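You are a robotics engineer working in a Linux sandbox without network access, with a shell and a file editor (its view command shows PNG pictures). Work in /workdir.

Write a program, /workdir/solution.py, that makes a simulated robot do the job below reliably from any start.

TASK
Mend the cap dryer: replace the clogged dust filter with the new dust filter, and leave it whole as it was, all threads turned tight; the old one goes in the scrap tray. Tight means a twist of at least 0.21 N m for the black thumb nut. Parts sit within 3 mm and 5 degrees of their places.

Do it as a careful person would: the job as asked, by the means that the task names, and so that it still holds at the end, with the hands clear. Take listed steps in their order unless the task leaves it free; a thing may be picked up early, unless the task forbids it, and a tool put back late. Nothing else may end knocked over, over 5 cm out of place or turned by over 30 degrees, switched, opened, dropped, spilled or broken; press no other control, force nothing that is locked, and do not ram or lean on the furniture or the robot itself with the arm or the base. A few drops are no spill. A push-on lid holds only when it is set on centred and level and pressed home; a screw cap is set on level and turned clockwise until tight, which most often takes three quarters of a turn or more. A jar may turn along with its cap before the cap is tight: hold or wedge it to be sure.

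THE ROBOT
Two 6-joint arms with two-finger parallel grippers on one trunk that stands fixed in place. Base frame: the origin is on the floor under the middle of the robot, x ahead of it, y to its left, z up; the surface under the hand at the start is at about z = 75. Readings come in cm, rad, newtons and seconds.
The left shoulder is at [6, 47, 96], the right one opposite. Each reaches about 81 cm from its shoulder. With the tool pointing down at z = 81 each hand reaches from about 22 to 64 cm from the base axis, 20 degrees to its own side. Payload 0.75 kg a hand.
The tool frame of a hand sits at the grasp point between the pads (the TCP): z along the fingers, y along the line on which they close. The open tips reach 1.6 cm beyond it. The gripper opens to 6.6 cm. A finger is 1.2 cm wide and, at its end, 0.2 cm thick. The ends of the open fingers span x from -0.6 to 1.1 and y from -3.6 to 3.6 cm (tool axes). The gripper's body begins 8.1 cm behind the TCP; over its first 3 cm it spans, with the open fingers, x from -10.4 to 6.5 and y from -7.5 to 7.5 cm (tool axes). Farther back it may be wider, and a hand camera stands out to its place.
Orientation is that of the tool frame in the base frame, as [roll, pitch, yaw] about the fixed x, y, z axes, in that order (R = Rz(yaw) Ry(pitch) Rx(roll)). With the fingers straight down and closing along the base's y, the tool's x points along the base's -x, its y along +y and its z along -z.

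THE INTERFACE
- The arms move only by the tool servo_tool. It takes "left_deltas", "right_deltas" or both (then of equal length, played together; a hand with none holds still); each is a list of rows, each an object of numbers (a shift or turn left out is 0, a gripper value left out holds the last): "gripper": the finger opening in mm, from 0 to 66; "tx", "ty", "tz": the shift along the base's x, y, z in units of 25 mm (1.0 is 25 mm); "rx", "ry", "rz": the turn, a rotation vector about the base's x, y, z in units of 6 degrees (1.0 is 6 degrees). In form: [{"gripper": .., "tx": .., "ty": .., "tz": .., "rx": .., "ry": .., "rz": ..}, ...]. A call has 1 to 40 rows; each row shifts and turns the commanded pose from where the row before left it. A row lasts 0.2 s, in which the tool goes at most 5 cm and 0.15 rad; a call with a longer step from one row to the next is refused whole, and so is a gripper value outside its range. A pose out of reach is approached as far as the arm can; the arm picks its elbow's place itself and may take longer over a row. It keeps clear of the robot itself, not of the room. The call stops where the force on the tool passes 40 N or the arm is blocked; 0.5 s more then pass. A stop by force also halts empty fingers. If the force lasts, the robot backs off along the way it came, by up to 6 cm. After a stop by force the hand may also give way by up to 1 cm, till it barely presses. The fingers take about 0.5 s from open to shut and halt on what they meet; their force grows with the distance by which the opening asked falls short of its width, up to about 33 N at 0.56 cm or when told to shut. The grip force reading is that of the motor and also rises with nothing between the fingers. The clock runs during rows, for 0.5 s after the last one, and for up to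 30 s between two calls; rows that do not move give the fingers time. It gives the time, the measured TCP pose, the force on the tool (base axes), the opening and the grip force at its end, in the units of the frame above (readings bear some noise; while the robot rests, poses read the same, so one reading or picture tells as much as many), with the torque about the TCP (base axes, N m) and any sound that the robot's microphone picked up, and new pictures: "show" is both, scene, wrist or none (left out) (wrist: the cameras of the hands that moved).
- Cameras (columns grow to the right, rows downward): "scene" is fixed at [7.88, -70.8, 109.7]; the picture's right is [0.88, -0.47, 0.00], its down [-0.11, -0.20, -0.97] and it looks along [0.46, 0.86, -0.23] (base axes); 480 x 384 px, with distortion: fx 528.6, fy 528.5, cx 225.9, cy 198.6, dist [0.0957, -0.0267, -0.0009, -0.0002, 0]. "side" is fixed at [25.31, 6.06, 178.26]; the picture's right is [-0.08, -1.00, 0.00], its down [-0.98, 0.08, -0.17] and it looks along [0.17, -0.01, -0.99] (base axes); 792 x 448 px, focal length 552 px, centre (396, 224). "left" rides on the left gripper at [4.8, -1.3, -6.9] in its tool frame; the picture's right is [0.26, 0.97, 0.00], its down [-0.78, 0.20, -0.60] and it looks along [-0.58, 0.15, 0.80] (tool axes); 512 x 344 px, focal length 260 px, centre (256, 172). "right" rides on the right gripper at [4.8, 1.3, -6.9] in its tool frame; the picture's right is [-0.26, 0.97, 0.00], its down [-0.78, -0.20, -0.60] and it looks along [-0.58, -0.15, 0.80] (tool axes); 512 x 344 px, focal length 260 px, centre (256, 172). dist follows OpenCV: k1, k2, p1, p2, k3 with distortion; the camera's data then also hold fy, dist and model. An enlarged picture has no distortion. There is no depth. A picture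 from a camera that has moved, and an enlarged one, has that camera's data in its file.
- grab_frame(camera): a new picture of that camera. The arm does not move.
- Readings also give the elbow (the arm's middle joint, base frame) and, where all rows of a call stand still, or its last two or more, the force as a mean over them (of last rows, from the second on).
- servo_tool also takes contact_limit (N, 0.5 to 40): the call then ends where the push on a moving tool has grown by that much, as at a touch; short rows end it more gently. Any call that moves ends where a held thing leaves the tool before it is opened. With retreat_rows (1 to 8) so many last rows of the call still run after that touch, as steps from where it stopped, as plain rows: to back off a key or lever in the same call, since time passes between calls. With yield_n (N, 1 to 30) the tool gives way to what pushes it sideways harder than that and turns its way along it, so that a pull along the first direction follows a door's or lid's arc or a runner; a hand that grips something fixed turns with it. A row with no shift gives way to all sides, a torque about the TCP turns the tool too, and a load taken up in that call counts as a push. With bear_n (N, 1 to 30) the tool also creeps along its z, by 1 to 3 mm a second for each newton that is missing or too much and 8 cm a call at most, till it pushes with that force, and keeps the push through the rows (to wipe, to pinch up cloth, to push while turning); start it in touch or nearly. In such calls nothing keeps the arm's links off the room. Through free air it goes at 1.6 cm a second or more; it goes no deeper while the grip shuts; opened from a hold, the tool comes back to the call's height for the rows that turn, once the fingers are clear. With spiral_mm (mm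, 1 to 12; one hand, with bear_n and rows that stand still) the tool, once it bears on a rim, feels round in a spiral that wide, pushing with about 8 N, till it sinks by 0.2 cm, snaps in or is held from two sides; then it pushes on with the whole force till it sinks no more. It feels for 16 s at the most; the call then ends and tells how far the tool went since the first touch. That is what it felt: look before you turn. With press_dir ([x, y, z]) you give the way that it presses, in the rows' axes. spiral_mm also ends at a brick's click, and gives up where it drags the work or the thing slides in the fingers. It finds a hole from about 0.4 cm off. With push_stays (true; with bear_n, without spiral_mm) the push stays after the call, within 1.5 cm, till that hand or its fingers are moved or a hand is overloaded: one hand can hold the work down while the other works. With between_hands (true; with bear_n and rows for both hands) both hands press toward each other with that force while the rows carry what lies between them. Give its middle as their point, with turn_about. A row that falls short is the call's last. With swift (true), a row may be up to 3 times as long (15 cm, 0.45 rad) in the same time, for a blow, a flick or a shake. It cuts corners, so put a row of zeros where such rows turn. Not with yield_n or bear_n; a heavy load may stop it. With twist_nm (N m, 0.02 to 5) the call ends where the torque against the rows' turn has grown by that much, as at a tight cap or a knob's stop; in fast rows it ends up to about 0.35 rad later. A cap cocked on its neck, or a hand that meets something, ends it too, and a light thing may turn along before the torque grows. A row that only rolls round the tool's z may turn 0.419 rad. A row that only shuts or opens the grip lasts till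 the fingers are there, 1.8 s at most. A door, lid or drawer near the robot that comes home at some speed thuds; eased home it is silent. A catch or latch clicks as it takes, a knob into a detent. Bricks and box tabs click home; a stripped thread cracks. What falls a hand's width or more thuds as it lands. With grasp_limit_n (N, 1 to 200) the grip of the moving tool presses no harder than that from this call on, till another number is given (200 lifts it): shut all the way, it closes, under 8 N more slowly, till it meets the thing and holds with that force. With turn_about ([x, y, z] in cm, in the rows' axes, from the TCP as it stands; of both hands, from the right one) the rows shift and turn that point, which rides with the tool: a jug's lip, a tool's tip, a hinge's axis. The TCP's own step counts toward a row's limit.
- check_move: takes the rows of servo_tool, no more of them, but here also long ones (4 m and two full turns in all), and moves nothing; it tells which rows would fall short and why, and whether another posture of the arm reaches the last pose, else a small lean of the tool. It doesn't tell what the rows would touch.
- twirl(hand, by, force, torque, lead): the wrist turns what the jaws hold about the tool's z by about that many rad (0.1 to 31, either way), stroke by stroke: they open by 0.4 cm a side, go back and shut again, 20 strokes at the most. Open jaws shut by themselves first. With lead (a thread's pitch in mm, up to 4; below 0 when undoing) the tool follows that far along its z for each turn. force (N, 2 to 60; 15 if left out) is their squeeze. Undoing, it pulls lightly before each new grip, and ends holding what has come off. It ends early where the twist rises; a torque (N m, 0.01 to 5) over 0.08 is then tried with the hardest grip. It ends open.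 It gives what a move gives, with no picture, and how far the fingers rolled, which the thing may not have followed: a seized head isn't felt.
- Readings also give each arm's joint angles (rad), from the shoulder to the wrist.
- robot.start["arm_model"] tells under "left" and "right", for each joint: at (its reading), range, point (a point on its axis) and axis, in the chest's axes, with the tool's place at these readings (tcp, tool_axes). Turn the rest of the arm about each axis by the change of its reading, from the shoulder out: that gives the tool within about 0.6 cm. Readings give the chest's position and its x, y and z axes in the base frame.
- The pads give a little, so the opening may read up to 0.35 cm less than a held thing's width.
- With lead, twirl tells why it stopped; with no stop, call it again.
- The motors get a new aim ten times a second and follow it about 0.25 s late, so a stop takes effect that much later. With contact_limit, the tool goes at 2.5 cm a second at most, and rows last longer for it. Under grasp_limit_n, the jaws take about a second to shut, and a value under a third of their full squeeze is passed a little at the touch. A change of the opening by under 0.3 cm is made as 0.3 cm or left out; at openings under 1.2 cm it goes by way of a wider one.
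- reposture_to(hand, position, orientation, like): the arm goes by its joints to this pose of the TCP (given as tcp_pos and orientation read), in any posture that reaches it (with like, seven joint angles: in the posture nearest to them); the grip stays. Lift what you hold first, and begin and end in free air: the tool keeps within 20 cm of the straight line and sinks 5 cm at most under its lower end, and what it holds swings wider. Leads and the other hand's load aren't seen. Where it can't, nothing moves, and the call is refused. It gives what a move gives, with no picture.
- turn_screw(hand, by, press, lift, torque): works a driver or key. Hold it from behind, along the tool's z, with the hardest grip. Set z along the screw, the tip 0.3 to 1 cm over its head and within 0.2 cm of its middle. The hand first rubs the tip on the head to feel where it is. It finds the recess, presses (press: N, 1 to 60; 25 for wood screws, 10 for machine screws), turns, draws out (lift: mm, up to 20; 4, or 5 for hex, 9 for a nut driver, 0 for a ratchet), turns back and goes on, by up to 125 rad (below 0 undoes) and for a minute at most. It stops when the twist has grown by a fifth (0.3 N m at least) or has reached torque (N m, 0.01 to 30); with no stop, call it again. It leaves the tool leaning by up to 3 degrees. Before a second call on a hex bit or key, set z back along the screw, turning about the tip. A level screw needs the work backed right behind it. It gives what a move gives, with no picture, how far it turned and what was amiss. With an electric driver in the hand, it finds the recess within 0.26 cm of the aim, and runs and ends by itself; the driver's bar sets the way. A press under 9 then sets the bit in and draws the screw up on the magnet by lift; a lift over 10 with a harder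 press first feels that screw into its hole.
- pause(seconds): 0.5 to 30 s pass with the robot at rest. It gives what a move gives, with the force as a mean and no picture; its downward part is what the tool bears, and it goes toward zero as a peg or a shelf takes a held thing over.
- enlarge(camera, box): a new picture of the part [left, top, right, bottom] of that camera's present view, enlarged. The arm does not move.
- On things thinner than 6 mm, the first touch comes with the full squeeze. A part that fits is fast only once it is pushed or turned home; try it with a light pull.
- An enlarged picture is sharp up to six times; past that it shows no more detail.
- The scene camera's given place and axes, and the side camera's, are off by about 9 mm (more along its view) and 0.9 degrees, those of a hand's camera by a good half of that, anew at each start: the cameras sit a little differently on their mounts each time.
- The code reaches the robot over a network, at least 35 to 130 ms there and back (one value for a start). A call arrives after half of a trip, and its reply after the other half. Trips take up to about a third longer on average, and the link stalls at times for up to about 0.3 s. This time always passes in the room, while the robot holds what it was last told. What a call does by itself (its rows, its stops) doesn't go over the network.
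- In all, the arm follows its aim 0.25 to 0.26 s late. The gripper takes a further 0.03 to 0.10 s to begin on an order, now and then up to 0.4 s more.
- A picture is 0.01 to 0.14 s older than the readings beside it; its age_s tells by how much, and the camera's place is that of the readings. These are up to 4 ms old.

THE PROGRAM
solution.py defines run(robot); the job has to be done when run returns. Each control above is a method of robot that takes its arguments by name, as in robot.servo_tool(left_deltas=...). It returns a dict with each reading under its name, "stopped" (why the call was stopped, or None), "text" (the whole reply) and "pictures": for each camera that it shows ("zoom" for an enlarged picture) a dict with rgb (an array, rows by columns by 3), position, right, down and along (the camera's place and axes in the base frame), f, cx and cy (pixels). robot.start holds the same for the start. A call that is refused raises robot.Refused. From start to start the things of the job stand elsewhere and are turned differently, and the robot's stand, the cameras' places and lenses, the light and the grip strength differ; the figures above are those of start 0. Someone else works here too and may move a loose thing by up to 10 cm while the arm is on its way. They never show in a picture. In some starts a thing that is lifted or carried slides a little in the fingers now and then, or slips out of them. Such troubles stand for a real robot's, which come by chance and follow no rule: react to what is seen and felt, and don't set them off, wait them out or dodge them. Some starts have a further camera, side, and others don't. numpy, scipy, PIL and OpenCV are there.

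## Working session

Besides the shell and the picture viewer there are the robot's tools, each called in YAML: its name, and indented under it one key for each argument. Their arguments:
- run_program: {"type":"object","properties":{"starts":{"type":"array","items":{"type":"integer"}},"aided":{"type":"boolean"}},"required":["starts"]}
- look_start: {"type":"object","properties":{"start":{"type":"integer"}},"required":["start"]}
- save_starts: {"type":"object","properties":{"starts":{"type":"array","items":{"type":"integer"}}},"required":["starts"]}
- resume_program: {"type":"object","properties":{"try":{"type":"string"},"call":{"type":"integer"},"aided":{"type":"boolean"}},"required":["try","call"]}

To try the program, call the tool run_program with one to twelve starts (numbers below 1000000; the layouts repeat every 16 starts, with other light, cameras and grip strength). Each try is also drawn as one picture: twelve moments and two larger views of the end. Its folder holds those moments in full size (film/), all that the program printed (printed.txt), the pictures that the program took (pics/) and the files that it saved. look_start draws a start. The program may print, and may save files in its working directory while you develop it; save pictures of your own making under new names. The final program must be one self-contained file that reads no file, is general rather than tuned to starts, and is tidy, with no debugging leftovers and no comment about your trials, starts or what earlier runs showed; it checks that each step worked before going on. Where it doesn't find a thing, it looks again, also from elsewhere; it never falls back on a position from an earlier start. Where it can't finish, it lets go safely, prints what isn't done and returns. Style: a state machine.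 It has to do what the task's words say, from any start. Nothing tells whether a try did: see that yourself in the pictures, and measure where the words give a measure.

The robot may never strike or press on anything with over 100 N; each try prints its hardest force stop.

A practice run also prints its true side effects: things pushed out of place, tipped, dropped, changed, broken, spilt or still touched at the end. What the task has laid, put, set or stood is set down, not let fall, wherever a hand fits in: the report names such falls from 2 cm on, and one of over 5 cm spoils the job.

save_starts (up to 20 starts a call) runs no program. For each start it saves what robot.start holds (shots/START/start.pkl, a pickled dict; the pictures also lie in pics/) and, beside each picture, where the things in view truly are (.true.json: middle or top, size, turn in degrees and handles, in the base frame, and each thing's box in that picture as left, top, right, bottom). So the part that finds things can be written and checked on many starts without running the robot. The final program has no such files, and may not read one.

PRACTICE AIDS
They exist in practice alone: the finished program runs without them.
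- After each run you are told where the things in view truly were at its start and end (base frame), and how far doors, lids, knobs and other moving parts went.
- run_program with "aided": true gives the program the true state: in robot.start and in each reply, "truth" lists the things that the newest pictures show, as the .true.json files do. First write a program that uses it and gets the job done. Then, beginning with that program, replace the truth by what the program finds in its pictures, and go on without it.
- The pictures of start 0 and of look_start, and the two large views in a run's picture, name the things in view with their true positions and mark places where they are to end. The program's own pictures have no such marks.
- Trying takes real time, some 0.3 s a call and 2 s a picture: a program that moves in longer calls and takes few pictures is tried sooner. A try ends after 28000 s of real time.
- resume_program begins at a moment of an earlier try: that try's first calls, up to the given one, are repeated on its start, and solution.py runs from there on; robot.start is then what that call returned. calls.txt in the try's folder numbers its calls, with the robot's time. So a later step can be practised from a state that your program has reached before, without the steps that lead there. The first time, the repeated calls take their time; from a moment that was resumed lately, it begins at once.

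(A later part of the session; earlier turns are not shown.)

```bash
cd /workdir && cat dev/harness.py; cat tools/build.py; cat tools/lg.sh; cat tools/sub.py; cat /tmp/pt.sh; ls tools dev
```

```text
# ======================= development harness =======================
import sys, pickle, time, io, os, traceback
np.set_printoptions(precision=2, suppress=True, linewidth=200)
RESUME = None; STOP = None; PATCH = None; HOOK = None
_G = globals()
class _P(pickle.Pickler):
    def persistent_id(s, o):
        if isinstance(o, _Rec): return 'robot'
        if isinstance(o, enum.Enum): return ('enum', type(o).__name__, o.name)
        if isinstance(o, type) and _G.get(o.__name__) is o: return ('class', o.__name__)
class _U(pickle.Unpickler):
    def persistent_load(s, k): return s.robot if k == 'robot' else _G[k[1]][k[2]] if k[0] == 'enum' else _G[k[1]]
def dump(o, path):
    with open(path, 'wb') as f: _P(f).dump(o)
def load(path, robot=None):
    u = _U(open(path, 'rb')); u.robot = robot; return u.load()
class _Rec:
    def __init__(s, robot):
        s.r, s.start, s.Refused, s.n, s.t, s.truth, s.calls = robot, robot.start, robot.Refused, 0, 0.0, {}, open('rows.txt', 'w', buffering=1); s.take(robot.start)
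    def take(s, r):
        seen = {}
        for t in r.get('truth', []): seen.setdefault(t['name'], []).append(t)
        s.truth.update(seen); s.t = r.get('t', s.t); s.last = r
    def __getattr__(s, name):
        def f(**kw):
            r = getattr(s.r, name)(**kw); s.n += 1; s.take(r)
            for side in ('left', 'right'):
                if side + '_deltas' in kw:
                    rows = kw[side + '_deltas']; tot = np.sum([[x[k] for k in ('tx', 'ty', 'tz', 'rx', 'ry', 'rz')] for x in rows], axis=0) * ([2.5] * 3 + [6] * 3)
                    print(s.n, '%.1f' % s.t, side[0], len(rows), tot, rows[-1].get('gripper', ''), {k: v for k, v in kw.items() if 'deltas' not in k} or '', '|', r[side + '_tcp_pos'], 'F', r[side + '_contact_force'], 'M', r[side + '_moment'], 'w', r[side + '_gripper_width'], 'q', r[side + '_joint angles'], r['stopped'] or '', file=s.calls)
            extra = [l for l in r['text'].split('\n') if 'sound' in l.lower()]
            if r['stopped'] or extra: print('    ! call', s.n, r['stopped'], extra)
            if 'bear_n' in kw: print('    bear', kw['bear_n'], kw.get('spiral_mm'), r['text'].split('\n')[0][:260])
            return r
        return f
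def fmt(e): return '%s %s' % (np.round(e[:3], 2), np.round(np.degrees(e[3:]), 1))
def bright(rgb, g=1.4): return np.ascontiguousarray(np.clip(255 * (rgb[..., ::-1] / 255.) ** (1 / g), 0, 255).astype(np.uint8))
def overlay(view, things, text=''):
    s = 1.5; im = cv2.resize(bright(view.rgb, 1.5), None, fx=s, fy=s, interpolation=cv2.INTER_CUBIC)
    for k, t in enumerate(things):
        rows = view.outline(t, things[:k] + things[k + 1:])
        for q in view.project(rows[::2, :3])[0]: cv2.circle(im, tuple(np.int32((q * s - .5) * 16)), 14, [(0, 255, 0), (0, 0, 255), (255, 0, 255), (0, 255, 255)][k % 4], -1, cv2.LINE_AA, 4)
    cv2.putText(im, text, (5, 505), 0, .7, (0, 255, 255), 2); return im
def scene_things(job):
    b = job.bench; things = []
    if b.dryer is not None: things.append(Placed([BASE], b.dryer))
    if job.steps and job.part.site is Site.HAND: things.append(Placed(job.part.solids, job.arm.T @ job.hold))
    if b.dryer is not None: things += [Placed(p.solids, b.pose_of(p)) for p in b.standing()]
    if b.tray is not None: things.append(Placed(TRAY, b.tray))
    return things
def _instrument(job, rec):
    pend = []
    def flush():
        while pend:
            n, v, tag = pend.pop()
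            cv2.imwrite('o%04d.jpg' % n, overlay(v, scene_things(job), '%d %s' % (n, tag)), [1, 85])
    look, play = Arm.look, Arm.play
    def look2(a):
        v = look(a); pend.append((rec.n, v, job.state.name)); dump((v, job), 'v%04d.pkl' % rec.n) if KEEP_VIEWS else None; return v
    def play2(a, *args, **kw): flush(); return play(a, *args, **kw)
    Arm.look, Arm.play = look2, play2
    loc, take, last = locate, Belief.take_in, {}
    fe = fit_edges
    def fe2(*a, **k): last['fit'] = f = fe(*a, **k); return f
    def loc2(views, solids, guess, *a, **k):
        t = time.process_time(); fits = loc(views, solids, guess, *a, **k); f = fits[0]
        if sys._getframe(1).f_code.co_name != 'sight' and not (QUIET and f.share > 0.6):
            print('    %d %s %.2f/%d' % (rec.n, sys._getframe(1).f_code.co_name, f.share, f.count), fmt(twist_between(guess, f.T)), 'at', f.T[:3, 3], 'tilt %.1f' % np.degrees(tilt_of(f.T)), '%.1fs' % (time.process_time() - t))
        return fits
    def take2(b, arm, *a):
        D, T = b.dryer, arm.T; ok = take(b, arm, *a); f = last['fit']
        if not (QUIET and f.share > 0.6): print('    %d sight %s %.2f/%d' % (rec.n, 'ok' if ok else 'FAILED', f.share, f.count), 'tool rel', fmt(twist_between(inv(D) @ T, inv(b.dryer) @ arm.T)), 'dryer', b.dryer[:3, 3], '%.1f' % np.degrees(yaw_of(b.dryer)), 'off', np.degrees(arm.offsets).round(1))
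        return ok
    _G['fit_edges'], _G['locate'], Belief.take_in = fe2, loc2, take2
    fm = fit_mount
    def fm2(shots, nominal):
        f = fm(shots, nominal); print('    mount %.2f' % f.share, fmt(twist_between(nominal, f.T))); return f
    _G['fit_mount'] = fm2
    pd = Arm.press_down
    def pd2(a, *args, **kw):
        T, t = a.T, rec.t; pd(a, *args, **kw); H = a.T @ job.hold
        print('    pressed', fmt(twist_between(T, a.T)), 'part in dryer', (inv(job.bench.dryer) @ H)[:3, 3], 'F', a.force, '%.1fs' % (rec.t - t))
    Arm.press_down = pd2
    sr = Arm.steer
    def sr2(a, T, point, *args):
        m = lambda: twist_between(a.T @ shift(*point), T @ shift(*point)); m0, n0 = m(), rec.n; sr(a, T, point, *args); print('    steer', fmt(m0), '->', fmt(m()), rec.n - n0)
    Arm.steer = sr2
    wr = Job.wrench
    def wr2(j, *a):
        r = wr(j, *a); print('    wrench', a, np.array(r)); return r
    Job.wrench = wr2
    wi = Job.wind
    def wi2(j, *a, **k):
        r = wi(j, *a, **k); nut = j.part; mid = j.stroke_pose(); ax = np.array([unit(mid[:3, 0] * (1, 1, 0)), unit(mid[:3, 1] * (1, 1, 0)), UP])
        tr = min(rec.truth.get('black thumb nut', [dict(centre=[0, 0, 0], yaw=0)]), key=lambda x: norm(np.array(x['centre']) - j.bench.pose_of(nut)[:3, 3]))
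        print('    wind', np.array(a), k or '', 'out %.2f rise %.2f' % (nut.turns_out, nut.rise), 'nut-axis', last.get('found'), last.get('set'), 'true', tr['centre'], tr['yaw'], r or ''); return r
    Job.wind = wi2
    def rel(j):
        mid = j.stroke_pose(); ax = np.array([unit(mid[:3, 0] * (1, 1, 0)), unit(mid[:3, 1] * (1, 1, 0)), UP])
        return ax @ (j.bench.pose_of(j.part)[:3, 3] + STROKE_HEIGHT * UP - apply(j.arm.T, (0, 0, PADS[2])))
    sn, cn = Job.see_nut, Job.centre_on_nut
    def sn2(j):
        QUIET.append(1)
        try: sn(j)
        except Trouble: print('    see_nut failed', last['fit'].share); raise
        finally: QUIET.pop()
        last['found'] = rel(j)
    def cn2(j, *a):
        r = cn(j, *a); last['set'] = rel(j); return r
    Job.see_nut, Job.centre_on_nut = sn2, cn2
    st = Planner.strokes
    def st2(p, *a):
        r = st(p, *a); print('    strokes', r[0].name, 'lean %.0f' % np.degrees(np.arccos(-r[1][2, 2]))); return r
    Planner.strokes = st2
    def wrapped(state):
        f = getattr(Job, state.name.lower())
        def g(j):
            if sys._getframe(1).f_code.co_name != 'run': return f(j)
            flush(); dump(j, 's%04d.pkl' % rec.n) if not os.path.exists('s%04d.pkl' % rec.n) else None
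            info = ''
            if state is State.APPROACH: info = '%s -> %s lean %.0f' % (j.arm.name, j.site.name, np.degrees(np.arccos(-j.hold[2, 2])))
            if state is State.RECOVER or state is State.GIVE_UP: info = '!!!!!! ' + j.last_trouble
            if state is State.CHOOSE and j.steps:
                nm = j.part.name.replace('new ', '').replace('first', 'black').replace('second', 'black')
                info = [(t['centre'], t['yaw'], t['tilt']) for k in (nm, 'dryer base') for t in rec.truth.get(k, [])] or ''
            print('%d t=%.0f real=%.0f %s %s' % (rec.n, rec.t, time.time() - rec.t0, state.name, j.part.name if j.steps else ''), info)
            if HOOK: HOOK(j, rec)
            if STOP and STOP(j): return State.END
            return f(j)
        setattr(Job, state.name.lower(), g)
    for state in State:
        if state is not State.END: wrapped(state)
    return flush
KEEP_VIEWS = True; QUIET = []
def run(robot):
    out = sys.stdout; sys.stdout = open('log.txt', 'w', buffering=1); rec = _Rec(robot); rec.t0 = time.time()
    try:
        if RESUME:
            job = load(RESUME, rec); rec.n = int(RESUME[-8:-4])
            for a in job.arms: a.take_readings(robot.start) if a.name + '_tcp_pos' in robot.start else None
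        else: job = Job(rec)
        flush = _instrument(job, rec)
        if PATCH: PATCH(job, rec)
        job.run(); flush()
    except Exception: traceback.print_exc(file=sys.stdout)
    sys.stdout = out
    lines = open('log.txt').read().split('\n')
    print('\n'.join([l[:200] for l in lines if '!!!' in l or 'wrench' in l][:30] + [l[:300] for l in lines[-3:]]))
import glob,sys
def source(): return '\n\n'.join(open(f).read() for f in sorted(glob.glob('/workdir/src/*.py')))
if __name__=='__main__':
    s=source()
    for extra in sys.argv[1:]:
        s+='\n\n'+(open(extra).read() if extra.endswith('.py') else extra+'\n')
    open('/workdir/solution.py','w').write(s); compile(s,'solution.py','exec'); print(len(s.split('\n')),'lines')
#!/bin/bash
# usage: lg.sh RUN [n0 [n1]] ; compact log
awk -v a=${2:-0} -v b=${3:-99999} '{ if ($0 ~ /^[0-9]+ t=/) n=$1+0; if (n>=a && n<=b) print }' /workdir/runs/$1/log.txt | cut -c1-${W:-175} | sed 's/ off \[.*//' | grep -v "${X:-^    [0-9]* sight ok\|^    bear 3}"
def sub(p,*pairs):
    p='/workdir/'+p; s=open(p).read()
    for a,b in pairs:
        if isinstance(a,tuple):
            i=s.index(a[0]); j=s.index(a[1],i); s=s[:i]+b+s[j:]
        else:
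            assert s.count(a)==1,(p,a,s.count(a)); s=s.replace(a,b)
    open(p,'w').write(s)
cd /workdir; for n in "$@"; do python3 dev/plan_test.py $n > v/plan_$n.txt 2>&1; done
dev:
__pycache__
e3.py
err0.py
exp1.py
exp2.py
exp3.py
fing0.py
geo0.py
harness.py
hdr.py
lib0.py
load.py
off.py
parfit.py
plan_test.py
rec.py
ribfit.py
slack.py
slack2.py
slack3.py
strk.py
t1.py
t2.py
t3.py
t4.py
t5.py
t6.py
t7.py
tau.py
tq.py

tools:
__pycache__
build.py
joints.py
lg.sh
mont.py
plot.py
sub.py
summ.py
trace.py
```

```bash
cd /workdir && python3 tools/build.py dev/harness.py "STOP=lambda j: j.troubles>8"
```

```text
2176 lines
```

run_program:
  starts: [27,17]
  aided: true

```text
start 27: the program ran to its end; ended at 458 s after 204 calls; force stops 0; side effects: dryer nut1 is still touched; picture: runs/037_start27/film.png
truly, at the start (base frame, cm): dryer base middle [52.2, 16.4, 81.5], turned -113.0 degrees; dust filter middle [37.3, 21.4, 77.0], turned -90.0 degrees; air hood middle [52.2, 16.4, 88.0], turned -113.0 degrees; dome cage middle [52.2, 16.4, 93.1], turned -113.0 degrees; black thumb nut middle [55.4, 23.9, 82.5], turned -113.0 degrees; black thumb nut middle [49.0, 8.9, 82.5], turned -113.0 degrees; dryer scrap top [54.7, -15.7, 76.2], turned -159.0 degrees; cap dryer board middle [47.2, 1.3, 75.4], turned -90.0 degrees; scrap tray middle [54.7, -15.7, 77.0], turned -159.0 degrees; box lid middle [61.3, 50.8, 85.0], turned -88.0 degrees; baseball cap middle [64.4, 50.5, 82.4], its own corners [[51.5, 58.4, 78.8], [51.5, 44.1, 77.7], [72.3, 43.0, 81.0], [72.0, 56.6, 83.2]], 71% lying open; baseball cap middle [62.2, 51.4, 79.9], its own corners [[47.3, 58.0, 76.5], [48.3, 43.0, 76.3], [69.3, 43.8, 76.5], [75.0, 60.7, 81.2]], 68% lying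 open; storage box middle [61.3, 50.8, 80.0], turned -88.0 degrees
truly, at the end (base frame, cm): dryer base middle [51.5, 15.5, 81.5], turned -116.0 degrees; dust filter middle [37.4, 21.4, 77.0], turned -90.0 degrees; air hood middle [51.5, 15.4, 88.0], turned -116.0 degrees; dome cage middle [35.8, 2.2, 79.7], turned -105.0 degrees; black thumb nut middle [55.1, 22.8, 82.5], turned -116.0 degrees; black thumb nut middle [47.8, 7.8, 94.5], turned -87.0 degrees; dryer scrap top [54.8, -15.7, 76.2], turned -159.0 degrees; cap dryer board middle [47.4, 1.4, 75.4], turned -90.0 degrees; scrap tray middle [54.8, -15.7, 77.0], turned -159.0 degrees; cap dryer leaflet middle [79.7, 5.5, 88.3], turned -93.0 degrees
140 t=355 real=286 RECOVER first thumb nut !!!!!! stopped in row 3 (left hand): the held thing left the tool; the commanded pose is now the measured one
183 t=429 real=358 RECOVER first thumb nut !!!!!! there is no place for the first thumb nut
186 t=433 real=363 RECOVER first thumb nut !!!!!! there is no place for the first thumb nut
189 t=437 real=367 RECOVER first thumb nut !!!!!! there is no place for the first thumb nut
192 t=441 real=372 RECOVER first thumb nut !!!!!! there is no place for the first thumb nut
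195 t=446 real=376 RECOVER first thumb nut !!!!!! there is no place for the first thumb nut
198 t=449 real=381 RECOVER first thumb nut !!!!!! there is no place for the first thumb nut
201 t=454 real=385 RECOVER first thumb nut !!!!!! there is no place for the first thumb nut
204 t=458 real=390 RECOVER first thumb nut !!!!!! there is no place for the first thumb nut
204 t=458 real=388 CARRY first thumb nut 
204 t=458 real=390 RECOVER first thumb nut !!!!!! there is no place for the first thumb nut

start 17: the program ran to its end; ended at 654 s after 298 calls; force stops 5, the hardest at 40 N; side effects: dryer nut1 is still touched; picture: runs/037_start17/film.png
truly, at the start (base frame, cm): dryer base middle [45.5, 12.4, 81.5], turned -84.0 degrees; dust filter middle [31.6, 27.0, 77.0], turned -139.0 degrees; air hood middle [45.5, 12.4, 88.0], turned -84.0 degrees; dome cage middle [45.5, 12.4, 93.1], turned -84.0 degrees; black thumb nut middle [44.7, 20.6, 82.5], turned -84.0 degrees; black thumb nut middle [46.3, 4.3, 82.5], turned -84.0 degrees; dryer scrap top [50.3, -24.3, 76.2], turned -90.0 degrees; cap dryer board middle [40.1, 0.1, 75.4], turned -90.0 degrees; scrap tray middle [50.3, -24.3, 77.0], turned -90.0 degrees; box lid middle [56.3, 50.8, 85.0], turned -88.0 degrees; cap dryer leaflet middle [73.0, -7.7, 88.3], turned -85.0 degrees; baseball cap middle [59.4, 50.5, 82.4], its own corners [[46.5, 58.4, 78.8], [46.5, 44.1, 77.7], [67.3, 43.0, 81.0], [67.0, 56.6, 83.2]], 71% lying open; baseball cap middle [57.2, 51.4, 79.9], its own corners [[42.3, 58.0, 76.5], [43.3, 43.0, 76.3], [64.3, 43.8, 76.5], [70.0, 60.7, 81.2]], 68% lying open; storage box middle [56.3, 50.8, 80.0], turned -88.0 degrees
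truly, at the end (base frame, cm): dryer base middle [43.0, 10.9, 81.7], turned -99.0 degrees; dust filter middle [31.7, 27.1, 77.0], turned -139.0 degrees; air hood middle [43.3, 10.8, 88.2], turned -99.0 degrees; dome cage middle [28.9, 8.2, 79.7], turned 120.0 degrees; black thumb nut middle [44.3, 19.0, 82.7], turned -99.0 degrees; black thumb nut middle [42.5, 1.8, 89.7], turned -70.0 degrees; dryer scrap top [50.4, -24.1, 76.2], turned -89.0 degrees; cap dryer board middle [40.2, 0.3, 75.4], turned -89.0 degrees; scrap tray middle [50.4, -24.1, 77.0], turned -89.0 degrees; cap dryer leaflet middle [73.0, -7.7, 88.3], turned -85.0 degrees; cap brush middle [50.9, -42.8, 76.6], turned -62.0 degrees
175 t=454 real=464 RECOVER first thumb nut !!!!!! there is no place for the first thumb nut
179 t=466 real=482 RECOVER first thumb nut !!!!!! stopped in row 4 (left hand): the force on the tool passed its limit at 40 N (the readings are from after the stop); the commanded pose is now the mea
183 t=472 real=493 RECOVER first thumb nut !!!!!! stopped in row 3 (left hand): the force on the tool passed its limit at 40 N (the readings are from after the stop); the commanded pose is now the mea
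187 t=478 real=504 RECOVER first thumb nut !!!!!! stopped in row 3 (left hand): the force on the tool passed its limit at 40 N (the readings are from after the stop); the commanded pose is now the mea
191 t=485 real=515 RECOVER first thumb nut !!!!!! stopped in row 3 (left hand): the force on the tool passed its limit at 40 N (the readings are from after the stop); the commanded pose is now the mea
195 t=492 real=527 RECOVER first thumb nut !!!!!! stopped in row 3 (left hand): the force on the tool passed its limit at 40 N (the readings are from after the stop); the commanded pose is now the mea
196 t=493 real=528 RECOVER first thumb nut !!!!!! stopped in row 3 (left hand): the held thing left the tool; the commanded pose is now the measured one
298 t=654 real=696 RECOVER first thumb nut !!!!!! there is no place for the first thumb nut
298 t=654 real=696 RECOVER first thumb nut !!!!!! a pose is out of the left arm's reach
298 t=654 real=696 RECOVER first thumb nut !!!!!! there is no place for the first thumb nut
298 t=654 real=696 RECOVER first thumb nut !!!!!! a pose is out of the left arm's reach
```

```bash
cd /workdir; tools/lg.sh 037_start27 60 190; echo; tools/lg.sh 037_start17 60 200
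```

```text
60 t=118 real=94 CHOOSE dome cage [([35.7, 2.1, 79.7], -105.0, 0), ([52.2, 16.4, 81.5], -113.0, 0)]
60 t=118 real=94 CHOOSE first thumb nut [([55.4, 23.9, 82.5], -113.0, 0), ([49.0, 8.9, 82.5], -113.0, 0), ([52.2, 16.4, 81.5], -113.0, 0)]
60 t=118 real=94 UNSCREW first thumb nut 
    strokes left lean 8
    wind [-0.4  3.  40.   0. ]  out 0.19 rise 0.00 nut-axis [ 0.03  0.07 -0.29] [ 0.16 -0.06 -0.05] true [49.1, 8.8, 82.5] -53.0 True
    wind [-0.8]  out 0.69 rise 0.02 nut-axis [0.11 0.07 0.06] [-0.05  0.05 -0.09] true [49.7, 8.5, 82.6] 145.0 True
    wind [-0.8]  out 1.19 rise 0.03 nut-axis [-0.64  0.32  0.69] [-0.31  0.27 -0.12] true [48.8, 8.7, 82.6] -42.0 True
    wind [-0.8]  out 1.69 rise 0.11 nut-axis [-0.06  0.02  0.29] [-0.12 -0.24 -0.35] true [48.9, 8.6, 82.7] 138.0 True
    wind [-0.8]  out 2.19 rise 0.18 nut-axis [-0.26  0.01  0.13] [-0.26  0.01  0.13] true [48.8, 8.6, 82.7] -42.0 True
    wind [-0.8]  out 2.69 rise 0.26 nut-axis [-0.58 -0.03  0.97] [-0.47 -0.01  0.15] true [48.4, 8.5, 82.8] 138.0 True
    wind [-0.8]  out 3.19 rise 0.33 nut-axis [ 0.08 -0.34  0.34] [-0.23 -0.39  0.06] true [48.6, 8.4, 82.8] -44.0 True
    wind [-0.8]  out 3.69 rise 0.35 nut-axis [-0.55 -0.07  0.57] [-0.49 -0.18  0.06] true [48.5, 8.4, 82.9] 137.0 True
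    wind [-0.8]  out 4.19 rise 0.41 nut-axis [-0.35  0.02  0.67] [-0.34 -0.3  -0.18] true [48.6, 8.3, 82.9] -45.0 True
    wind [-0.8]  out 4.69 rise 0.47 nut-axis [-0.47 -0.05  0.43] [-0.44 -0.27 -0.03] true [48.7, 8.1, 83.0] 137.0 True
    wind [-0.8]  out 5.19 rise 0.50 nut-axis [-0.4  -0.02  0.36] [-0.51 -0.12  0.13] true [48.4, 8.2, 83.0] -43.0 True
    wind [-0.8]  out 5.69 rise 0.54 nut-axis [-0.44 -0.08  0.75] [-0.41 -0.21  0.11] true [48.3, 8.2, 83.1] 132.0 True
133 t=345 real=277 DRAW_OFF first thumb nut 
    wind [-0.8  1. ] {'play': 0.3, 'keep_hold': True} out 5.81 rise 0.60 nut-axis [-0.44 -0.18  0.61] [-0.3  -0.17 -0.02] true [48.5, 8.0, 83.1] -178.0 True
    ! call 140 stopped in row 3 (left hand): the held thing left the tool; the commanded pose is now the measured one []
140 t=355 real=286 RECOVER first thumb nut !!!!!! stopped in row 3 (left hand): the held thing left the tool; the commanded pose is now the measured one
142 t=358 real=287 SEARCH first thumb nut 
    146 <genexpr> 0.85/47 [-0.02  0.04 -0.01] [-0.3 -0.3  0. ] at [48.01  8.47 82.36] tilt 0.5 0.2s
    146 <genexpr> 0.52/30 [-0.23  0.16 -0.37] [-0.3 -0.  -0. ] at [47.8   8.59 83.5 ] tilt 0.3 0.2s
146 t=364 real=299 CHOOSE first thumb nut [([55.1, 23.0, 82.5], -115.0, 0), ([48.3, 8.1, 83.1], -176.0, 0), ([51.7, 15.5, 81.5], -115.0, 0)]
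146 t=364 real=299 UNSCREW first thumb nut 
    strokes left lean 8
154 t=392 real=319 DRAW_OFF first thumb nut 
    wind [-0.8  1. ] {'play': 0.3, 'keep_hold': True} out 5.94 rise 0.60 nut-axis [-0.08  0.01  0.15] [-0.08  0.01  0.15] true [47.9, 8.2, 83.1] -131.0 True
    165 <genexpr> 0.68/48 [-0.15  0.16  0.92] [-1.1 -0.8 -1. ] at [50.94 16.29 76.7 ] tilt 1.4 0.7s
    165 <genexpr> 0.65/46 [-0.21  0.05  0.36] [-0.3 -0.3 -1.3] at [50.89 16.19 76.48] tilt 2.0 0.7s
    165 <genexpr> 0.76/55 [-0.07 -0.08  0.14] [-0.5 -0.3 -1.1] at [51.03 16.05 76.38] tilt 2.9 0.7s
167 t=411 real=339 DRAW_OFF first thumb nut 
    wind [-0.8  1. ] {'play': 0.3, 'keep_hold': True} out 6.06 rise 0.57 nut-axis [0.14 0.32 0.05] [-0.16 -0.06  0.38] true [47.8, 8.1, 83.8] -86.0 True
    176 <genexpr> 0.85/67 [ 0.11 -0.01 -0.17] [-0.3 -0.   0. ] at [51.13 16.05 75.62] tilt 0.3 0.5s
    176 <genexpr> 0.74/59 [-0.08 -0.08 -0.62] [ 0.9  0.5 -1.2] at [50.94 15.98 75.48] tilt 1.4 0.6s
    176 <genexpr> 0.68/55 [-0.05 -0.11 -0.44] [ 1.2  0.7 -2.4] at [50.97 15.95 75.79] tilt 2.0 0.6s
    179 <genexpr> 0.84/81 [ 0.01 -0.01 -0.04] [-0.1 -0.2 -0.8] at [51.02 16.04 75.74] tilt 0.2 0.6s
    179 <genexpr> 0.40/38 [-0.28 -0.45 -0.98] [ 0.6  1.2 -3. ] at [50.76 15.65 75.81] tilt 5.6 0.5s
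    179 <genexpr> 0.41/27 [-0.6  -0.05 -0.11] [ 0.1  0.2 -1.3] at [50.45 16.09 77.07] tilt 7.6 0.4s
    183 inspect_hold 0.81/65 [-0.21  0.02  0.81] [-2.6 -2.7  0.1] at [47.47  8.48 86.06] tilt 3.8 0.3s
183 t=429 real=356 CARRY first thumb nut 
183 t=429 real=358 RECOVER first thumb nut !!!!!! there is no place for the first thumb nut
    186 inspect_hold 0.89/70 [-0.    0.03  0.03] [ 0.9 -0.5  0.4] at [47.46  8.55 87.14] tilt 3.3 0.3s
186 t=433 real=361 CARRY first thumb nut 
186 t=433 real=363 RECOVER first thumb nut !!!!!! there is no place for the first thumb nut
    189 inspect_hold 0.94/74 [ 0.02  0.   -0.01] [ 0.2 -0.6  0.3] at [47.45  8.55 88.11] tilt 3.8 0.3s
189 t=437 real=366 CARRY first thumb nut 
189 t=437 real=367 RECOVER first thumb nut !!!!!! there is no place for the first thumb nut
    192 inspect_hold 0.90/71 [0.01 0.01 0.  ] [ 0.2 -0.3  0.2] at [47.5   8.51 89.26] tilt 4.2 0.3s

61 t=129 real=102 CHOOSE dome cage [([29.6, 7.8, 79.7], 120.0, 0), ([45.5, 12.4, 81.5], -84.0, 0)]
61 t=129 real=102 CHOOSE first thumb nut [([44.7, 20.6, 82.5], -84.0, 0), ([46.3, 4.3, 82.5], -84.0, 0), ([45.5, 12.4, 81.5], -84.0, 0)]
61 t=129 real=102 UNSCREW first thumb nut 
    strokes left lean 11
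    wind [-0.4  3.  40.   0. ]  out 0.19 rise 0.00 nut-axis [ 0.08 -0.08  0.09] [ 0.02 -0.09 -0.12] true [46.3, 4.2, 82.5] -17.0 True
    wind [-0.8]  out 0.69 rise 0.02 nut-axis [ 0.11 -0.18 -0.05] [ 0.11 -0.18 -0.05] true [46.8, 4.5, 82.6] 159.0 True
    wind [-0.8]  out 1.19 rise 0.03 nut-axis [-0.18  0.38  0.39] [-0.2   0.35  0.48] true [47.1, 4.5, 82.6] -91.0 True
    wind [-0.8]  out 1.69 rise 0.08 nut-axis [-0.3   0.29  0.45] [-0.07  0.53 -0.2 ] true [46.8, 4.5, 82.6] 12.0 True
    wind [-0.8]  out 2.19 rise 0.13 nut-axis [-0.03  0.41  0.53] [-0.14  0.54 -0.09] true [46.4, 4.4, 82.7] -151.0 True
    wind [-0.8]  out 2.69 rise 0.15 nut-axis [0.03 0.05 0.23] [0.03 0.05 0.23] true [46.3, 4.2, 82.7] 31.0 True
    wind [-0.8]  out 3.19 rise 0.22 nut-axis [-0.1   0.26  0.25] [-0.1   0.26  0.25] true [46.8, 4.5, 82.8] -154.0 True
    wind [-0.8]  out 3.69 rise 0.26 nut-axis [-0.33  0.32  0.65] [ 0.05  0.33 -0.09] true [46.9, 4.4, 82.8] -59.0 True
    wind [-0.8]  out 4.19 rise 0.32 nut-axis [-0.43  0.31  0.87] [-0.13  0.51  0.11] true [47.0, 4.5, 82.8] 116.0 True
    wind [-0.8]  out 4.69 rise 0.35 nut-axis [-0.28  0.36  0.37] [-0.04  0.46 -0.26] true [46.6, 4.5, 82.9] -55.0 True
    wind [-0.8]  out 5.19 rise 0.35 nut-axis [-0.15  0.11  0.53] [ 0.04  0.53 -0.14] true [46.2, 4.5, 83.0] 123.0 True
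    wind [-0.8]  out 5.69 rise 0.41 nut-axis [0.2  0.2  0.29] [ 0.32 -0.08 -0.45] true [45.8, 4.4, 83.0] -59.0 True
145 t=414 real=410 DRAW_OFF first thumb nut 
    wind [-0.8  1. ] {'play': 0.3, 'keep_hold': True} out 5.81 rise 0.49 nut-axis [ 0.13 -0.04  0.49] [ 0.25 -0.25 -0.07] true [46.0, 4.4, 83.0] -13.0 True
    154 <genexpr> 0.77/58 [-0.06  0.06  0.41] [-0.9 -0.8 -0.4] at [45.65 12.54 76.25] tilt 1.2 0.6s
    154 <genexpr> 0.75/58 [-0.05  0.03  0.14] [ 0.1 -0.3 -0.8] at [45.65 12.52 76.24] tilt 1.4 0.6s
    154 <genexpr> 0.73/55 [ 0.04 -0.01 -0.05] [-0.1  0.1 -0.8] at [45.74 12.48 76.15] tilt 2.1 0.7s
    157 <genexpr> 0.64/47 [0.09 0.12 0.71] [-0.8 -1.   2.1] at [45.79 12.6  76.54] tilt 1.2 0.7s
    157 <genexpr> 0.77/58 [ 0.21 -0.05  0.19] [-0.3 -0.4  0.6] at [45.91 12.44 76.45] tilt 2.7 0.6s
    157 <genexpr> 0.72/54 [ 0.22 -0.08  0.02] [ 0.3 -0.1  0.3] at [45.92 12.42 76.44] tilt 2.9 0.7s
159 t=434 real=434 DRAW_OFF first thumb nut 
    wind [-0.8  1. ] {'play': 0.3, 'keep_hold': True} out 5.94 rise 0.48 nut-axis [ 0.92  0.16 -2.55] [ 0.16 -0.01  0.22] true [46.0, 4.3, 83.0] 31.0 True
    168 <genexpr> 0.78/56 [-0.07  0.05  0.25] [-0.6 -0.6  0.1] at [45.65 12.48 76.09] tilt 0.8 0.8s
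    168 <genexpr> 0.78/56 [-0.08  0.04  0.07] [ 0.3 -0.3 -0.1] at [45.64 12.47 76.1 ] tilt 0.8 0.8s
    168 <genexpr> 0.76/55 [-0.08  0.04 -0.  ] [ 0.6 -0.2 -0.2] at [45.64 12.47 76.1 ] tilt 0.9 0.6s
    171 <genexpr> 0.77/55 [0.06 0.04 0.47] [-1.5 -1.1  1. ] at [45.78 12.47 76.31] tilt 1.8 0.7s
    171 <genexpr> 0.79/56 [0.05 0.01 0.13] [ 0.  -0.4  0.5] at [45.77 12.44 76.33] tilt 2.0 0.7s
    171 <genexpr> 0.75/53 [ 0.05 -0.01  0.  ] [ 0.6 -0.1  0.3] at [45.76 12.43 76.34] tilt 2.1 0.7s
    175 inspect_hold 0.72/53 [ 0.2   0.04 -0.05] [-3.2 -3.7 -1.2] at [47.18  4.49 84.68] tilt 4.1 0.3s
175 t=454 real=461 CARRY first thumb nut 
175 t=454 real=464 RECOVER first thumb nut !!!!!! there is no place for the first thumb nut
    178 inspect_hold 0.57/42 [ 0.04  0.   -0.08] [-1.  -0.8 -0.6] at [47.26  4.17 85.92] tilt 5.8 0.2s
    178 inspect_hold 0.55/41 [ 0.14 -0.07 -0.07] [-5.4 -6.6 -1.8] at [47.25  4.18 85.91] tilt 4.6 0.3s
    178 inspect_hold 0.53/39 [-0.06  0.08 -0.11] [3.2 4.6 0.8] at [47.27  4.15 85.94] tilt 7.4 0.3s
    178 inspect_hold 0.55/41 [ 0.23 -0.15 -0.04] [ -9.6 -12.1  -3. ] at [47.21  4.2  85.94] tilt 3.2 0.3s
    178 inspect_hold 0.51/38 [-0.15  0.16 -0.17] [ 7.8 10.8  2.2] at [47.28  4.14 85.94] tilt 8.1 0.3s
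    178 inspect_hold 0.45/34 [ 0.21 -0.18  0.11] [-12.3 -16.3  -3.8] at [47.04  4.29 86.12] tilt 3.2 0.3s
    178 inspect_hold 0.51/34 [-0.05 -0.14 -0.2 ] [-0.8 -1.4  0.7] at [47.5   3.72 86.03] tilt 34.2 0.3s
178 t=459 real=471 CARRY first thumb nut 
    ! call 179 stopped in row 4 (left hand): the force on the tool passed its limit at 40 N (the readings are from after the stop); the commanded pose is now the measured one 
179 t=466 real=482 RECOVER first thumb nut !!!!!! stopped in row 4 (left hand): the force on the tool passed its limit at 40 N (the readings are from after the stop); the comm
    182 inspect_hold 0.62/45 [-0.01  0.02 -0.06] [ 0.4  1.2 -0.2] at [45.97  3.78 85.9 ] tilt 6.4 0.3s
182 t=467 real=485 CARRY first thumb nut 
    ! call 183 stopped in row 3 (left hand): the force on the tool passed its limit at 40 N (the readings are from after the stop); the commanded pose is now the measured one 
183 t=472 real=493 RECOVER first thumb nut !!!!!! stopped in row 3 (left hand): the force on the tool passed its limit at 40 N (the readings are from after the stop); the comm
    186 inspect_hold 0.70/51 [-0.   -0.02 -0.08] [-0.   0.9 -0.3] at [45.14  3.73 85.24] tilt 4.9 0.3s
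186 t=474 real=496 CARRY first thumb nut 
    ! call 187 stopped in row 3 (left hand): the force on the tool passed its limit at 40 N (the readings are from after the stop); the commanded pose is now the measured one 
187 t=478 real=504 RECOVER first thumb nut !!!!!! stopped in row 3 (left hand): the force on the tool passed its limit at 40 N (the readings are from after the stop); the comm
    190 inspect_hold 0.88/63 [-0.04 -0.01 -0.09] [ 0.1  1.2 -0.1] at [44.49  3.83 84.45] tilt 4.1 0.3s
190 t=480 real=507 CARRY first thumb nut 
    ! call 191 stopped in row 3 (left hand): the force on the tool passed its limit at 40 N (the readings are from after the stop); the commanded pose is now the measured one 
191 t=485 real=515 RECOVER first thumb nut !!!!!! stopped in row 3 (left hand): the force on the tool passed its limit at 40 N (the readings are from after the stop); the comm
    194 inspect_hold 0.90/64 [ 0.01 -0.01 -0.12] [-0.  -0.2 -0. ] at [43.6   3.76 83.86] tilt 3.6 0.2s
194 t=487 real=519 CARRY first thumb nut 
    ! call 195 stopped in row 3 (left hand): the force on the tool passed its limit at 40 N (the readings are from after the stop); the commanded pose is now the measured one 
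195 t=492 real=527 RECOVER first thumb nut !!!!!! stopped in row 3 (left hand): the force on the tool passed its limit at 40 N (the readings are from after the stop); the comm
    ! call 196 stopped in row 3 (left hand): the held thing left the tool; the commanded pose is now the measured one []
196 t=493 real=528 RECOVER first thumb nut !!!!!! stopped in row 3 (left hand): the held thing left the tool; the commanded pose is now the measured one
198 t=496 real=529 SEARCH first thumb nut 
    203 <genexpr> 0.81/44 [-0.06  0.04 -0.02] [ 0.2 -0.2  0. ] at [43.65  3.93 82.43] tilt 0.3 0.3s
    203 <genexpr> 0.42/24 [ 0.18  0.02 -0.33] [-0.1 -0.1  0. ] at [43.89  3.91 83.62] tilt 0.1 0.4s
```

```bash
cd /workdir && awk '$1>=126 && $1<=183' runs/037_start27/rows.txt | cut -c1-250
```

```text
126 316.7 l 1 [-0.11  0.07 -0.48  0.13  0.24  0.73]   | [48.58, 7.83, 84.59] F [7.6, -7.9, 1.8] M [0.12, 0.2, 0.0] w 3.84 q [0.785, 0.922, 0.0, 0.817, -0.122, 1.368, -1.127] 
127 317.5 l 1 [-0.14  0.04  0.1   0.21  0.14 -0.12]   | [48.46, 7.94, 84.38] F [1.7, -2.0, -1.2] M [-0.14, -0.2, -0.06] w 3.84 q [0.785, 0.922, 0.0, 0.822, -0.122, 1.368, -1.126] 
128 329.4 l 34 [-0.08 -0.12 -0.26  0.1   0.13 -0.14] 38.0 {'grasp_limit_n': 8.0} | [48.14, 7.88, 83.76] F [0.5, -0.8, -2.1] M [-0.12, -0.14, -0.02] w 3.8 q [0.791, 0.932, 0.0, 0.824, -0.127, 1.372, -1.114] 
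129 330.2 l 1 [0. 0. 0. 0. 0. 0.]   | [48.15, 7.88, 83.78] F [0.3, 0.2, -2.0] M [-0.12, -0.15, 0.0] w 3.8 q [0.791, 0.932, 0.0, 0.824, -0.127, 1.372, -1.117] 
131 333.2 l 2 [ 0.17 -0.03  1.02 -0.93 -0.57 -1.42]   | [48.25, 7.91, 84.06] F [13.2, -14.2, -3.9] M [0.1, -0.01, -0.01] w 3.8 q [0.787, 0.923, 0.0, 0.829, -0.12, 1.365, -1.145] 
132 334.0 l 1 [ 0.02 -0.13  0.54 -0.25 -0.52  0.09]   | [48.28, 7.88, 84.44] F [11.6, -11.5, -3.2] M [0.1, -0.05, 0.01] w 3.8 q [0.787, 0.916, 0.0, 0.829, -0.12, 1.368, -1.147] 
133 345.3 l 34 [-0.19  0.18 -1.14  0.91  0.79  0.14] 38.0 {'grasp_limit_n': 8.0} | [48.11, 7.9, 84.07] F [11.8, -11.9, -1.1] M [0.2, 0.12, 0.04] w 3.8 q [0.791, 0.92, 0.0, 0.838, -0.124, 1.363, -1.134] 
134 346.1 l 1 [0. 0. 0. 0. 0. 0.]   | [48.12, 7.91, 83.98] F [11.7, -13.9, -1.1] M [0.26, 0.13, 0.05] w 3.8 q [0.789, 0.918, 0.0, 0.841, -0.124, 1.358, -1.136] 
136 349.0 l 2 [-0.01 -0.45  1.43 -0.81 -0.9  -0.88]   | [48.17, 7.88, 84.69] F [6.8, -6.7, -5.0] M [0.07, 0.17, 0.01] w 3.8 q [0.789, 0.911, 0.0, 0.833, -0.122, 1.37, -1.154] 
137 349.8 l 1 [-0.25  0.01 -1.27  0.65  0.65  0.23]   | [48.13, 7.88, 84.33] F [9.8, -9.7, -1.8] M [-0.01, -0.04, -0.02] w 3.8 q [0.791, 0.911, 0.0, 0.848, -0.124, 1.354, -1.15] 
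138 350.6 l 1 [ 0.03 -0.14  0.2  -0.14  0.01  0.24]   | [48.11, 7.77, 84.62] F [-4.7, 4.8, -1.3] M [-0.04, -0.08, -0.03] w 3.8 q [0.792, 0.909, 0.0, 0.838, -0.124, 1.363, -1.145] 
139 353.3 l 6 [-0.01 -0.01 -0.2  -4.83 -2.81 45.32] 0.0 {'grasp_limit_n': 8.0} | [48.02, 7.45, 85.0] F [-13.3, 13.0, -0.5] M [-0.23, -0.04, -0.05] w 2.58 q [0.803, 0.918, 0.0, 0.812, -0.14, 1.384, -0.339] 
140 355.4 l 3 [ 0.06 -0.18  2.22 -0.47 -0.6  -0.34]   | [47.78, 7.33, 85.87] F [-9.8, 10.5, -1.0] M [-0.12, -0.17, -0.03] w 0.76 q [0.81, 0.92, 0.0, 0.777, -0.147, 1.429, -0.34] stopped in row 3 (left hand): the held thing left the tool; the commande
141 356.4 l 1 [0. 0. 0. 0. 0. 0.] 41.0 {'grasp_limit_n': 40.0} | [47.79, 7.33, 85.83] F [-5.6, 5.0, -1.0] M [-0.05, 0.05, 0.0] w 4.14 q [0.81, 0.922, 0.0, 0.778, -0.147, 1.429, -0.34] 
142 358.1 l 5 [ 0.1  -0.11  3.45 -0.64 -0.64 -0.16]   | [47.88, 7.29, 88.21] F [-2.2, 1.5, -3.8] M [-0.23, -0.13, -0.05] w 4.14 q [0.81, 0.916, 0.0, 0.707, -0.148, 1.508, -0.351] 
143 360.1 l 2 [-0.08  0.09  4.09 -3.33 -3.84  0.16] 66.0  | [48.05, 7.05, 92.2] F [12.1, -12.3, -0.2] M [-0.01, 0.08, -0.02] w 6.61 q [0.812, 0.812, 0.0, 0.775, -0.152, 1.452, -0.34] 
144 363.4 l 13 [ -2.32   1.52  -0.12  38.88  -4.77 -81.43] 66.0  | [45.65, 8.8, 92.3] F [5.5, -8.9, -1.7] M [-0.06, 0.05, 0.03] w 6.61 q [0.93, 0.672, 0.0, 1.089, -0.482, 1.325, -1.662] 
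145 364.2 l 1 [0. 0. 0. 0. 0. 0.]   | [45.65, 8.8, 92.32] F [6.8, -8.9, -3.2] M [-0.08, 0.06, 0.02] w 6.61 q [0.93, 0.672, 0.0, 1.089, -0.482, 1.325, -1.663] 
147 383.3 l 12 [  2.28  -1.22  -4.78 -24.76   9.39  62.19] 38.0  | [47.78, 7.55, 88.8] F [-13.5, 14.4, -2.3] M [-0.15, -0.22, -0.04] w 3.8 q [0.808, 0.902, 0.0, 0.714, -0.147, 1.517, -0.745] 
148 384.1 l 1 [0. 0. 0. 0. 0. 0.]   | [47.81, 7.46, 88.76] F [-13.9, 14.5, -2.0] M [-0.13, -0.23, -0.06] w 3.8 q [0.808, 0.909, 0.0, 0.702, -0.145, 1.522, -0.745] 
150 387.4 l 3 [ 0.19 -0.2  -1.34 -2.7  -1.06 -0.38]   | [47.74, 7.28, 86.0] F [16.8, -16.7, -0.9] M [0.18, 0.15, 0.01] w 3.8 q [0.803, 0.899, 0.0, 0.813, -0.126, 1.396, -0.745] 
151 388.2 l 1 [0. 0. 0. 0. 0. 0.]   | [47.76, 7.3, 86.06] F [16.2, -16.9, -1.6] M [0.19, 0.07, 0.01] w 3.8 q [0.801, 0.897, 0.0, 0.815, -0.122, 1.396, -0.745] 
153 390.8 l 1 [ 0.1   0.19 -0.86  0.47  0.04  0.28]   | [47.85, 7.43, 85.75] F [3.8, -5.5, -1.2] M [-0.09, 0.03, 0.0] w 3.8 q [0.801, 0.895, 0.0, 0.827, -0.127, 1.382, -0.74] 
154 391.8 l 2 [-0.16  0.08 -1.92  0.53  0.62 -0.01]   | [47.96, 7.31, 85.2] F [1.5, -1.6, 4.0] M [0.21, 0.1, -0.06] w 3.8 q [0.801, 0.899, 0.0, 0.84, -0.129, 1.358, -0.733] 
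155 392.6 l 1 [0. 0. 0. 0. 0. 0.]   | [47.96, 7.31, 85.16] F [0.3, -1.2, 3.8] M [0.25, 0.1, 0.01] w 3.8 q [0.801, 0.899, 0.0, 0.84, -0.129, 1.356, -0.733] 
157 396.1 l 5 [ -0.05   0.01  -0.61   2.91   1.63 -22.76]   | [47.82, 7.49, 84.11] F [-12.8, 13.3, -0.7] M [-0.2, -0.16, 0.0] w 3.8 q [0.799, 0.918, 0.0, 0.838, -0.122, 1.36, -1.134] 
158 396.9 l 1 [ 0.21 -0.26  1.44 -0.98 -1.46  0.17]   | [47.92, 7.47, 83.98] F [13.9, -14.3, -2.2] M [0.12, 0.2, 0.05] w 3.8 q [0.799, 0.916, 0.0, 0.848, -0.127, 1.344, -1.133] 
159 397.9 l 2 [ 0.1  -0.17  0.77 -0.46 -0.43 -0.09]   | [47.95, 7.48, 84.3] F [2.0, -1.4, -5.6] M [-0.15, -0.24, -0.02] w 3.8 q [0.799, 0.915, 0.0, 0.841, -0.127, 1.354, -1.133] 
160 398.7 l 1 [0. 0. 0. 0. 0. 0.]   | [47.96, 7.49, 84.37] F [1.0, -1.3, -6.0] M [-0.16, -0.22, 0.01] w 3.8 q [0.799, 0.913, 0.0, 0.84, -0.127, 1.356, -1.133] 
162 403.9 l 6 [-0.46  0.23 -1.47 -3.99 -1.67 45.28] 0.0 {'grasp_limit_n': 8.0} | [47.51, 7.75, 83.93] F [-3.7, 4.2, -0.7] M [-0.01, 0.2, -0.05] w 2.58 q [0.806, 0.916, 0.0, 0.852, -0.143, 1.365, -0.33] 
163 405.1 l 3 [ 0.   -0.12  1.67 -0.08 -0.22 -0.33]   | [47.63, 8.04, 84.81] F [-10.5, 12.2, -9.4] M [-0.32, -0.09, -0.04] w 2.62 q [0.803, 0.915, 0.0, 0.824, -0.145, 1.407, -0.328] 
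164 405.9 l 1 [0. 0. 0. 0. 0. 0.]   | [47.65, 8.04, 84.83] F [-10.4, 11.9, -8.4] M [-0.28, -0.13, 0.0] w 2.62 q [0.801, 0.915, 0.0, 0.824, -0.145, 1.407, -0.328] 
166 409.2 l 2 [-0.23 -0.18 -1.57 -0.26 -0.07 -0.62]   | [47.6, 7.58, 84.0] F [9.9, -10.9, 3.2] M [0.22, 0.24, 0.07] w 2.62 q [0.808, 0.915, 0.0, 0.852, -0.147, 1.358, -0.328] 
167 410.6 l 3 [  0.     0.     0.     5.34   3.83 -45.36] 38.0  | [47.37, 7.18, 84.47] F [-8.6, 9.6, -1.3] M [-0.12, -0.19, -0.04] w 3.8 q [0.806, 0.913, 0.0, 0.838, -0.117, 1.368, -1.141] 
168 411.4 l 1 [0. 0. 0. 0. 0. 0.]   | [47.37, 7.19, 84.5] F [-9.7, 10.4, -1.4] M [-0.17, -0.21, 0.0] w 3.8 q [0.806, 0.913, 0.0, 0.836, -0.117, 1.37, -1.145] 
170 414.3 l 1 [ 0.62  0.29  0.69 -0.6  -1.31  0.32]   | [48.0, 7.39, 84.66] F [3.6, -3.6, -1.1] M [0.1, 0.06, 0.01] w 3.8 q [0.799, 0.913, 0.0, 0.833, -0.126, 1.361, -1.145] 
171 415.1 l 1 [-0.28 -0.03 -0.11  0.05  0.   -0.15]   | [47.9, 7.48, 84.34] F [12.3, -11.7, -0.8] M [0.26, 0.13, 0.03] w 3.8 q [0.799, 0.913, 0.0, 0.841, -0.126, 1.356, -1.147] 
172 415.9 l 1 [-0.18 -0.09  0.21 -0.12 -0.06 -0.01]   | [47.72, 7.51, 84.17] F [15.9, -16.2, -2.2] M [0.11, 0.08, -0.03] w 3.8 q [0.799, 0.913, 0.0, 0.846, -0.126, 1.356, -1.143] 
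173 418.5 l 6 [-0.14  0.03 -0.7  -4.37 -2.45 45.37] 0.0 {'grasp_limit_n': 8.0} | [47.44, 7.52, 84.41] F [-8.2, 9.7, -1.9] M [-0.26, -0.13, -0.05] w 2.55 q [0.812, 0.909, 0.0, 0.848, -0.15, 1.368, -0.33] 
174 419.7 l 3 [ 0.04 -0.16  2.03 -0.34 -0.47 -0.34]   | [47.45, 7.48, 85.26] F [6.8, -6.2, -5.7] M [-0.21, -0.12, -0.02] w 2.55 q [0.813, 0.908, 0.0, 0.82, -0.15, 1.401, -0.337] 
175 420.5 l 1 [0. 0. 0. 0. 0. 0.]   | [47.43, 7.46, 85.29] F [6.3, -6.4, -5.0] M [-0.23, -0.1, -0.02] w 2.55 q [0.813, 0.908, 0.0, 0.82, -0.15, 1.403, -0.337] 
177 423.6 l 3 [ 0.1  -0.05  1.68 -0.53 -0.42  0.06]   | [47.52, 7.27, 87.14] F [10.3, -12.3, -2.8] M [0.22, 0.1, 0.06] w 2.55 q [0.813, 0.894, 0.0, 0.785, -0.148, 1.44, -0.344] 
178 424.4 l 1 [0. 0. 0. 0. 0. 0.]   | [47.52, 7.26, 87.18] F [11.6, -12.0, -2.0] M [0.17, 0.15, 0.06] w 2.55 q [0.813, 0.894, 0.0, 0.785, -0.148, 1.44, -0.344] 
180 427.3 l 1 [0. 0. 0. 0. 0. 0.] 0.0 {'grasp_limit_n': 40.0} | [47.56, 7.21, 87.25] F [13.4, -14.8, -2.4] M [0.16, 0.18, 0.03] w 2.47 q [0.813, 0.892, 0.0, 0.787, -0.148, 1.438, -0.344] 
181 428.4 l 1 [-0.25  0.41  0.03  0.72  0.52  0.16]   | [47.36, 7.44, 87.29] F [15.9, -16.5, -1.9] M [-0.06, 0.0, 0.01] w 2.47 q [0.813, 0.887, 0.0, 0.794, -0.148, 1.443, -0.344] 
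182 429.1 l 1 [0. 0. 0. 0. 0. 0.]   | [47.32, 7.5, 87.24] F [16.2, -16.2, -1.4] M [0.03, 0.12, 0.02] w 2.47 q [0.813, 0.885, 0.0, 0.799, -0.148, 1.443, -0.344] 
```

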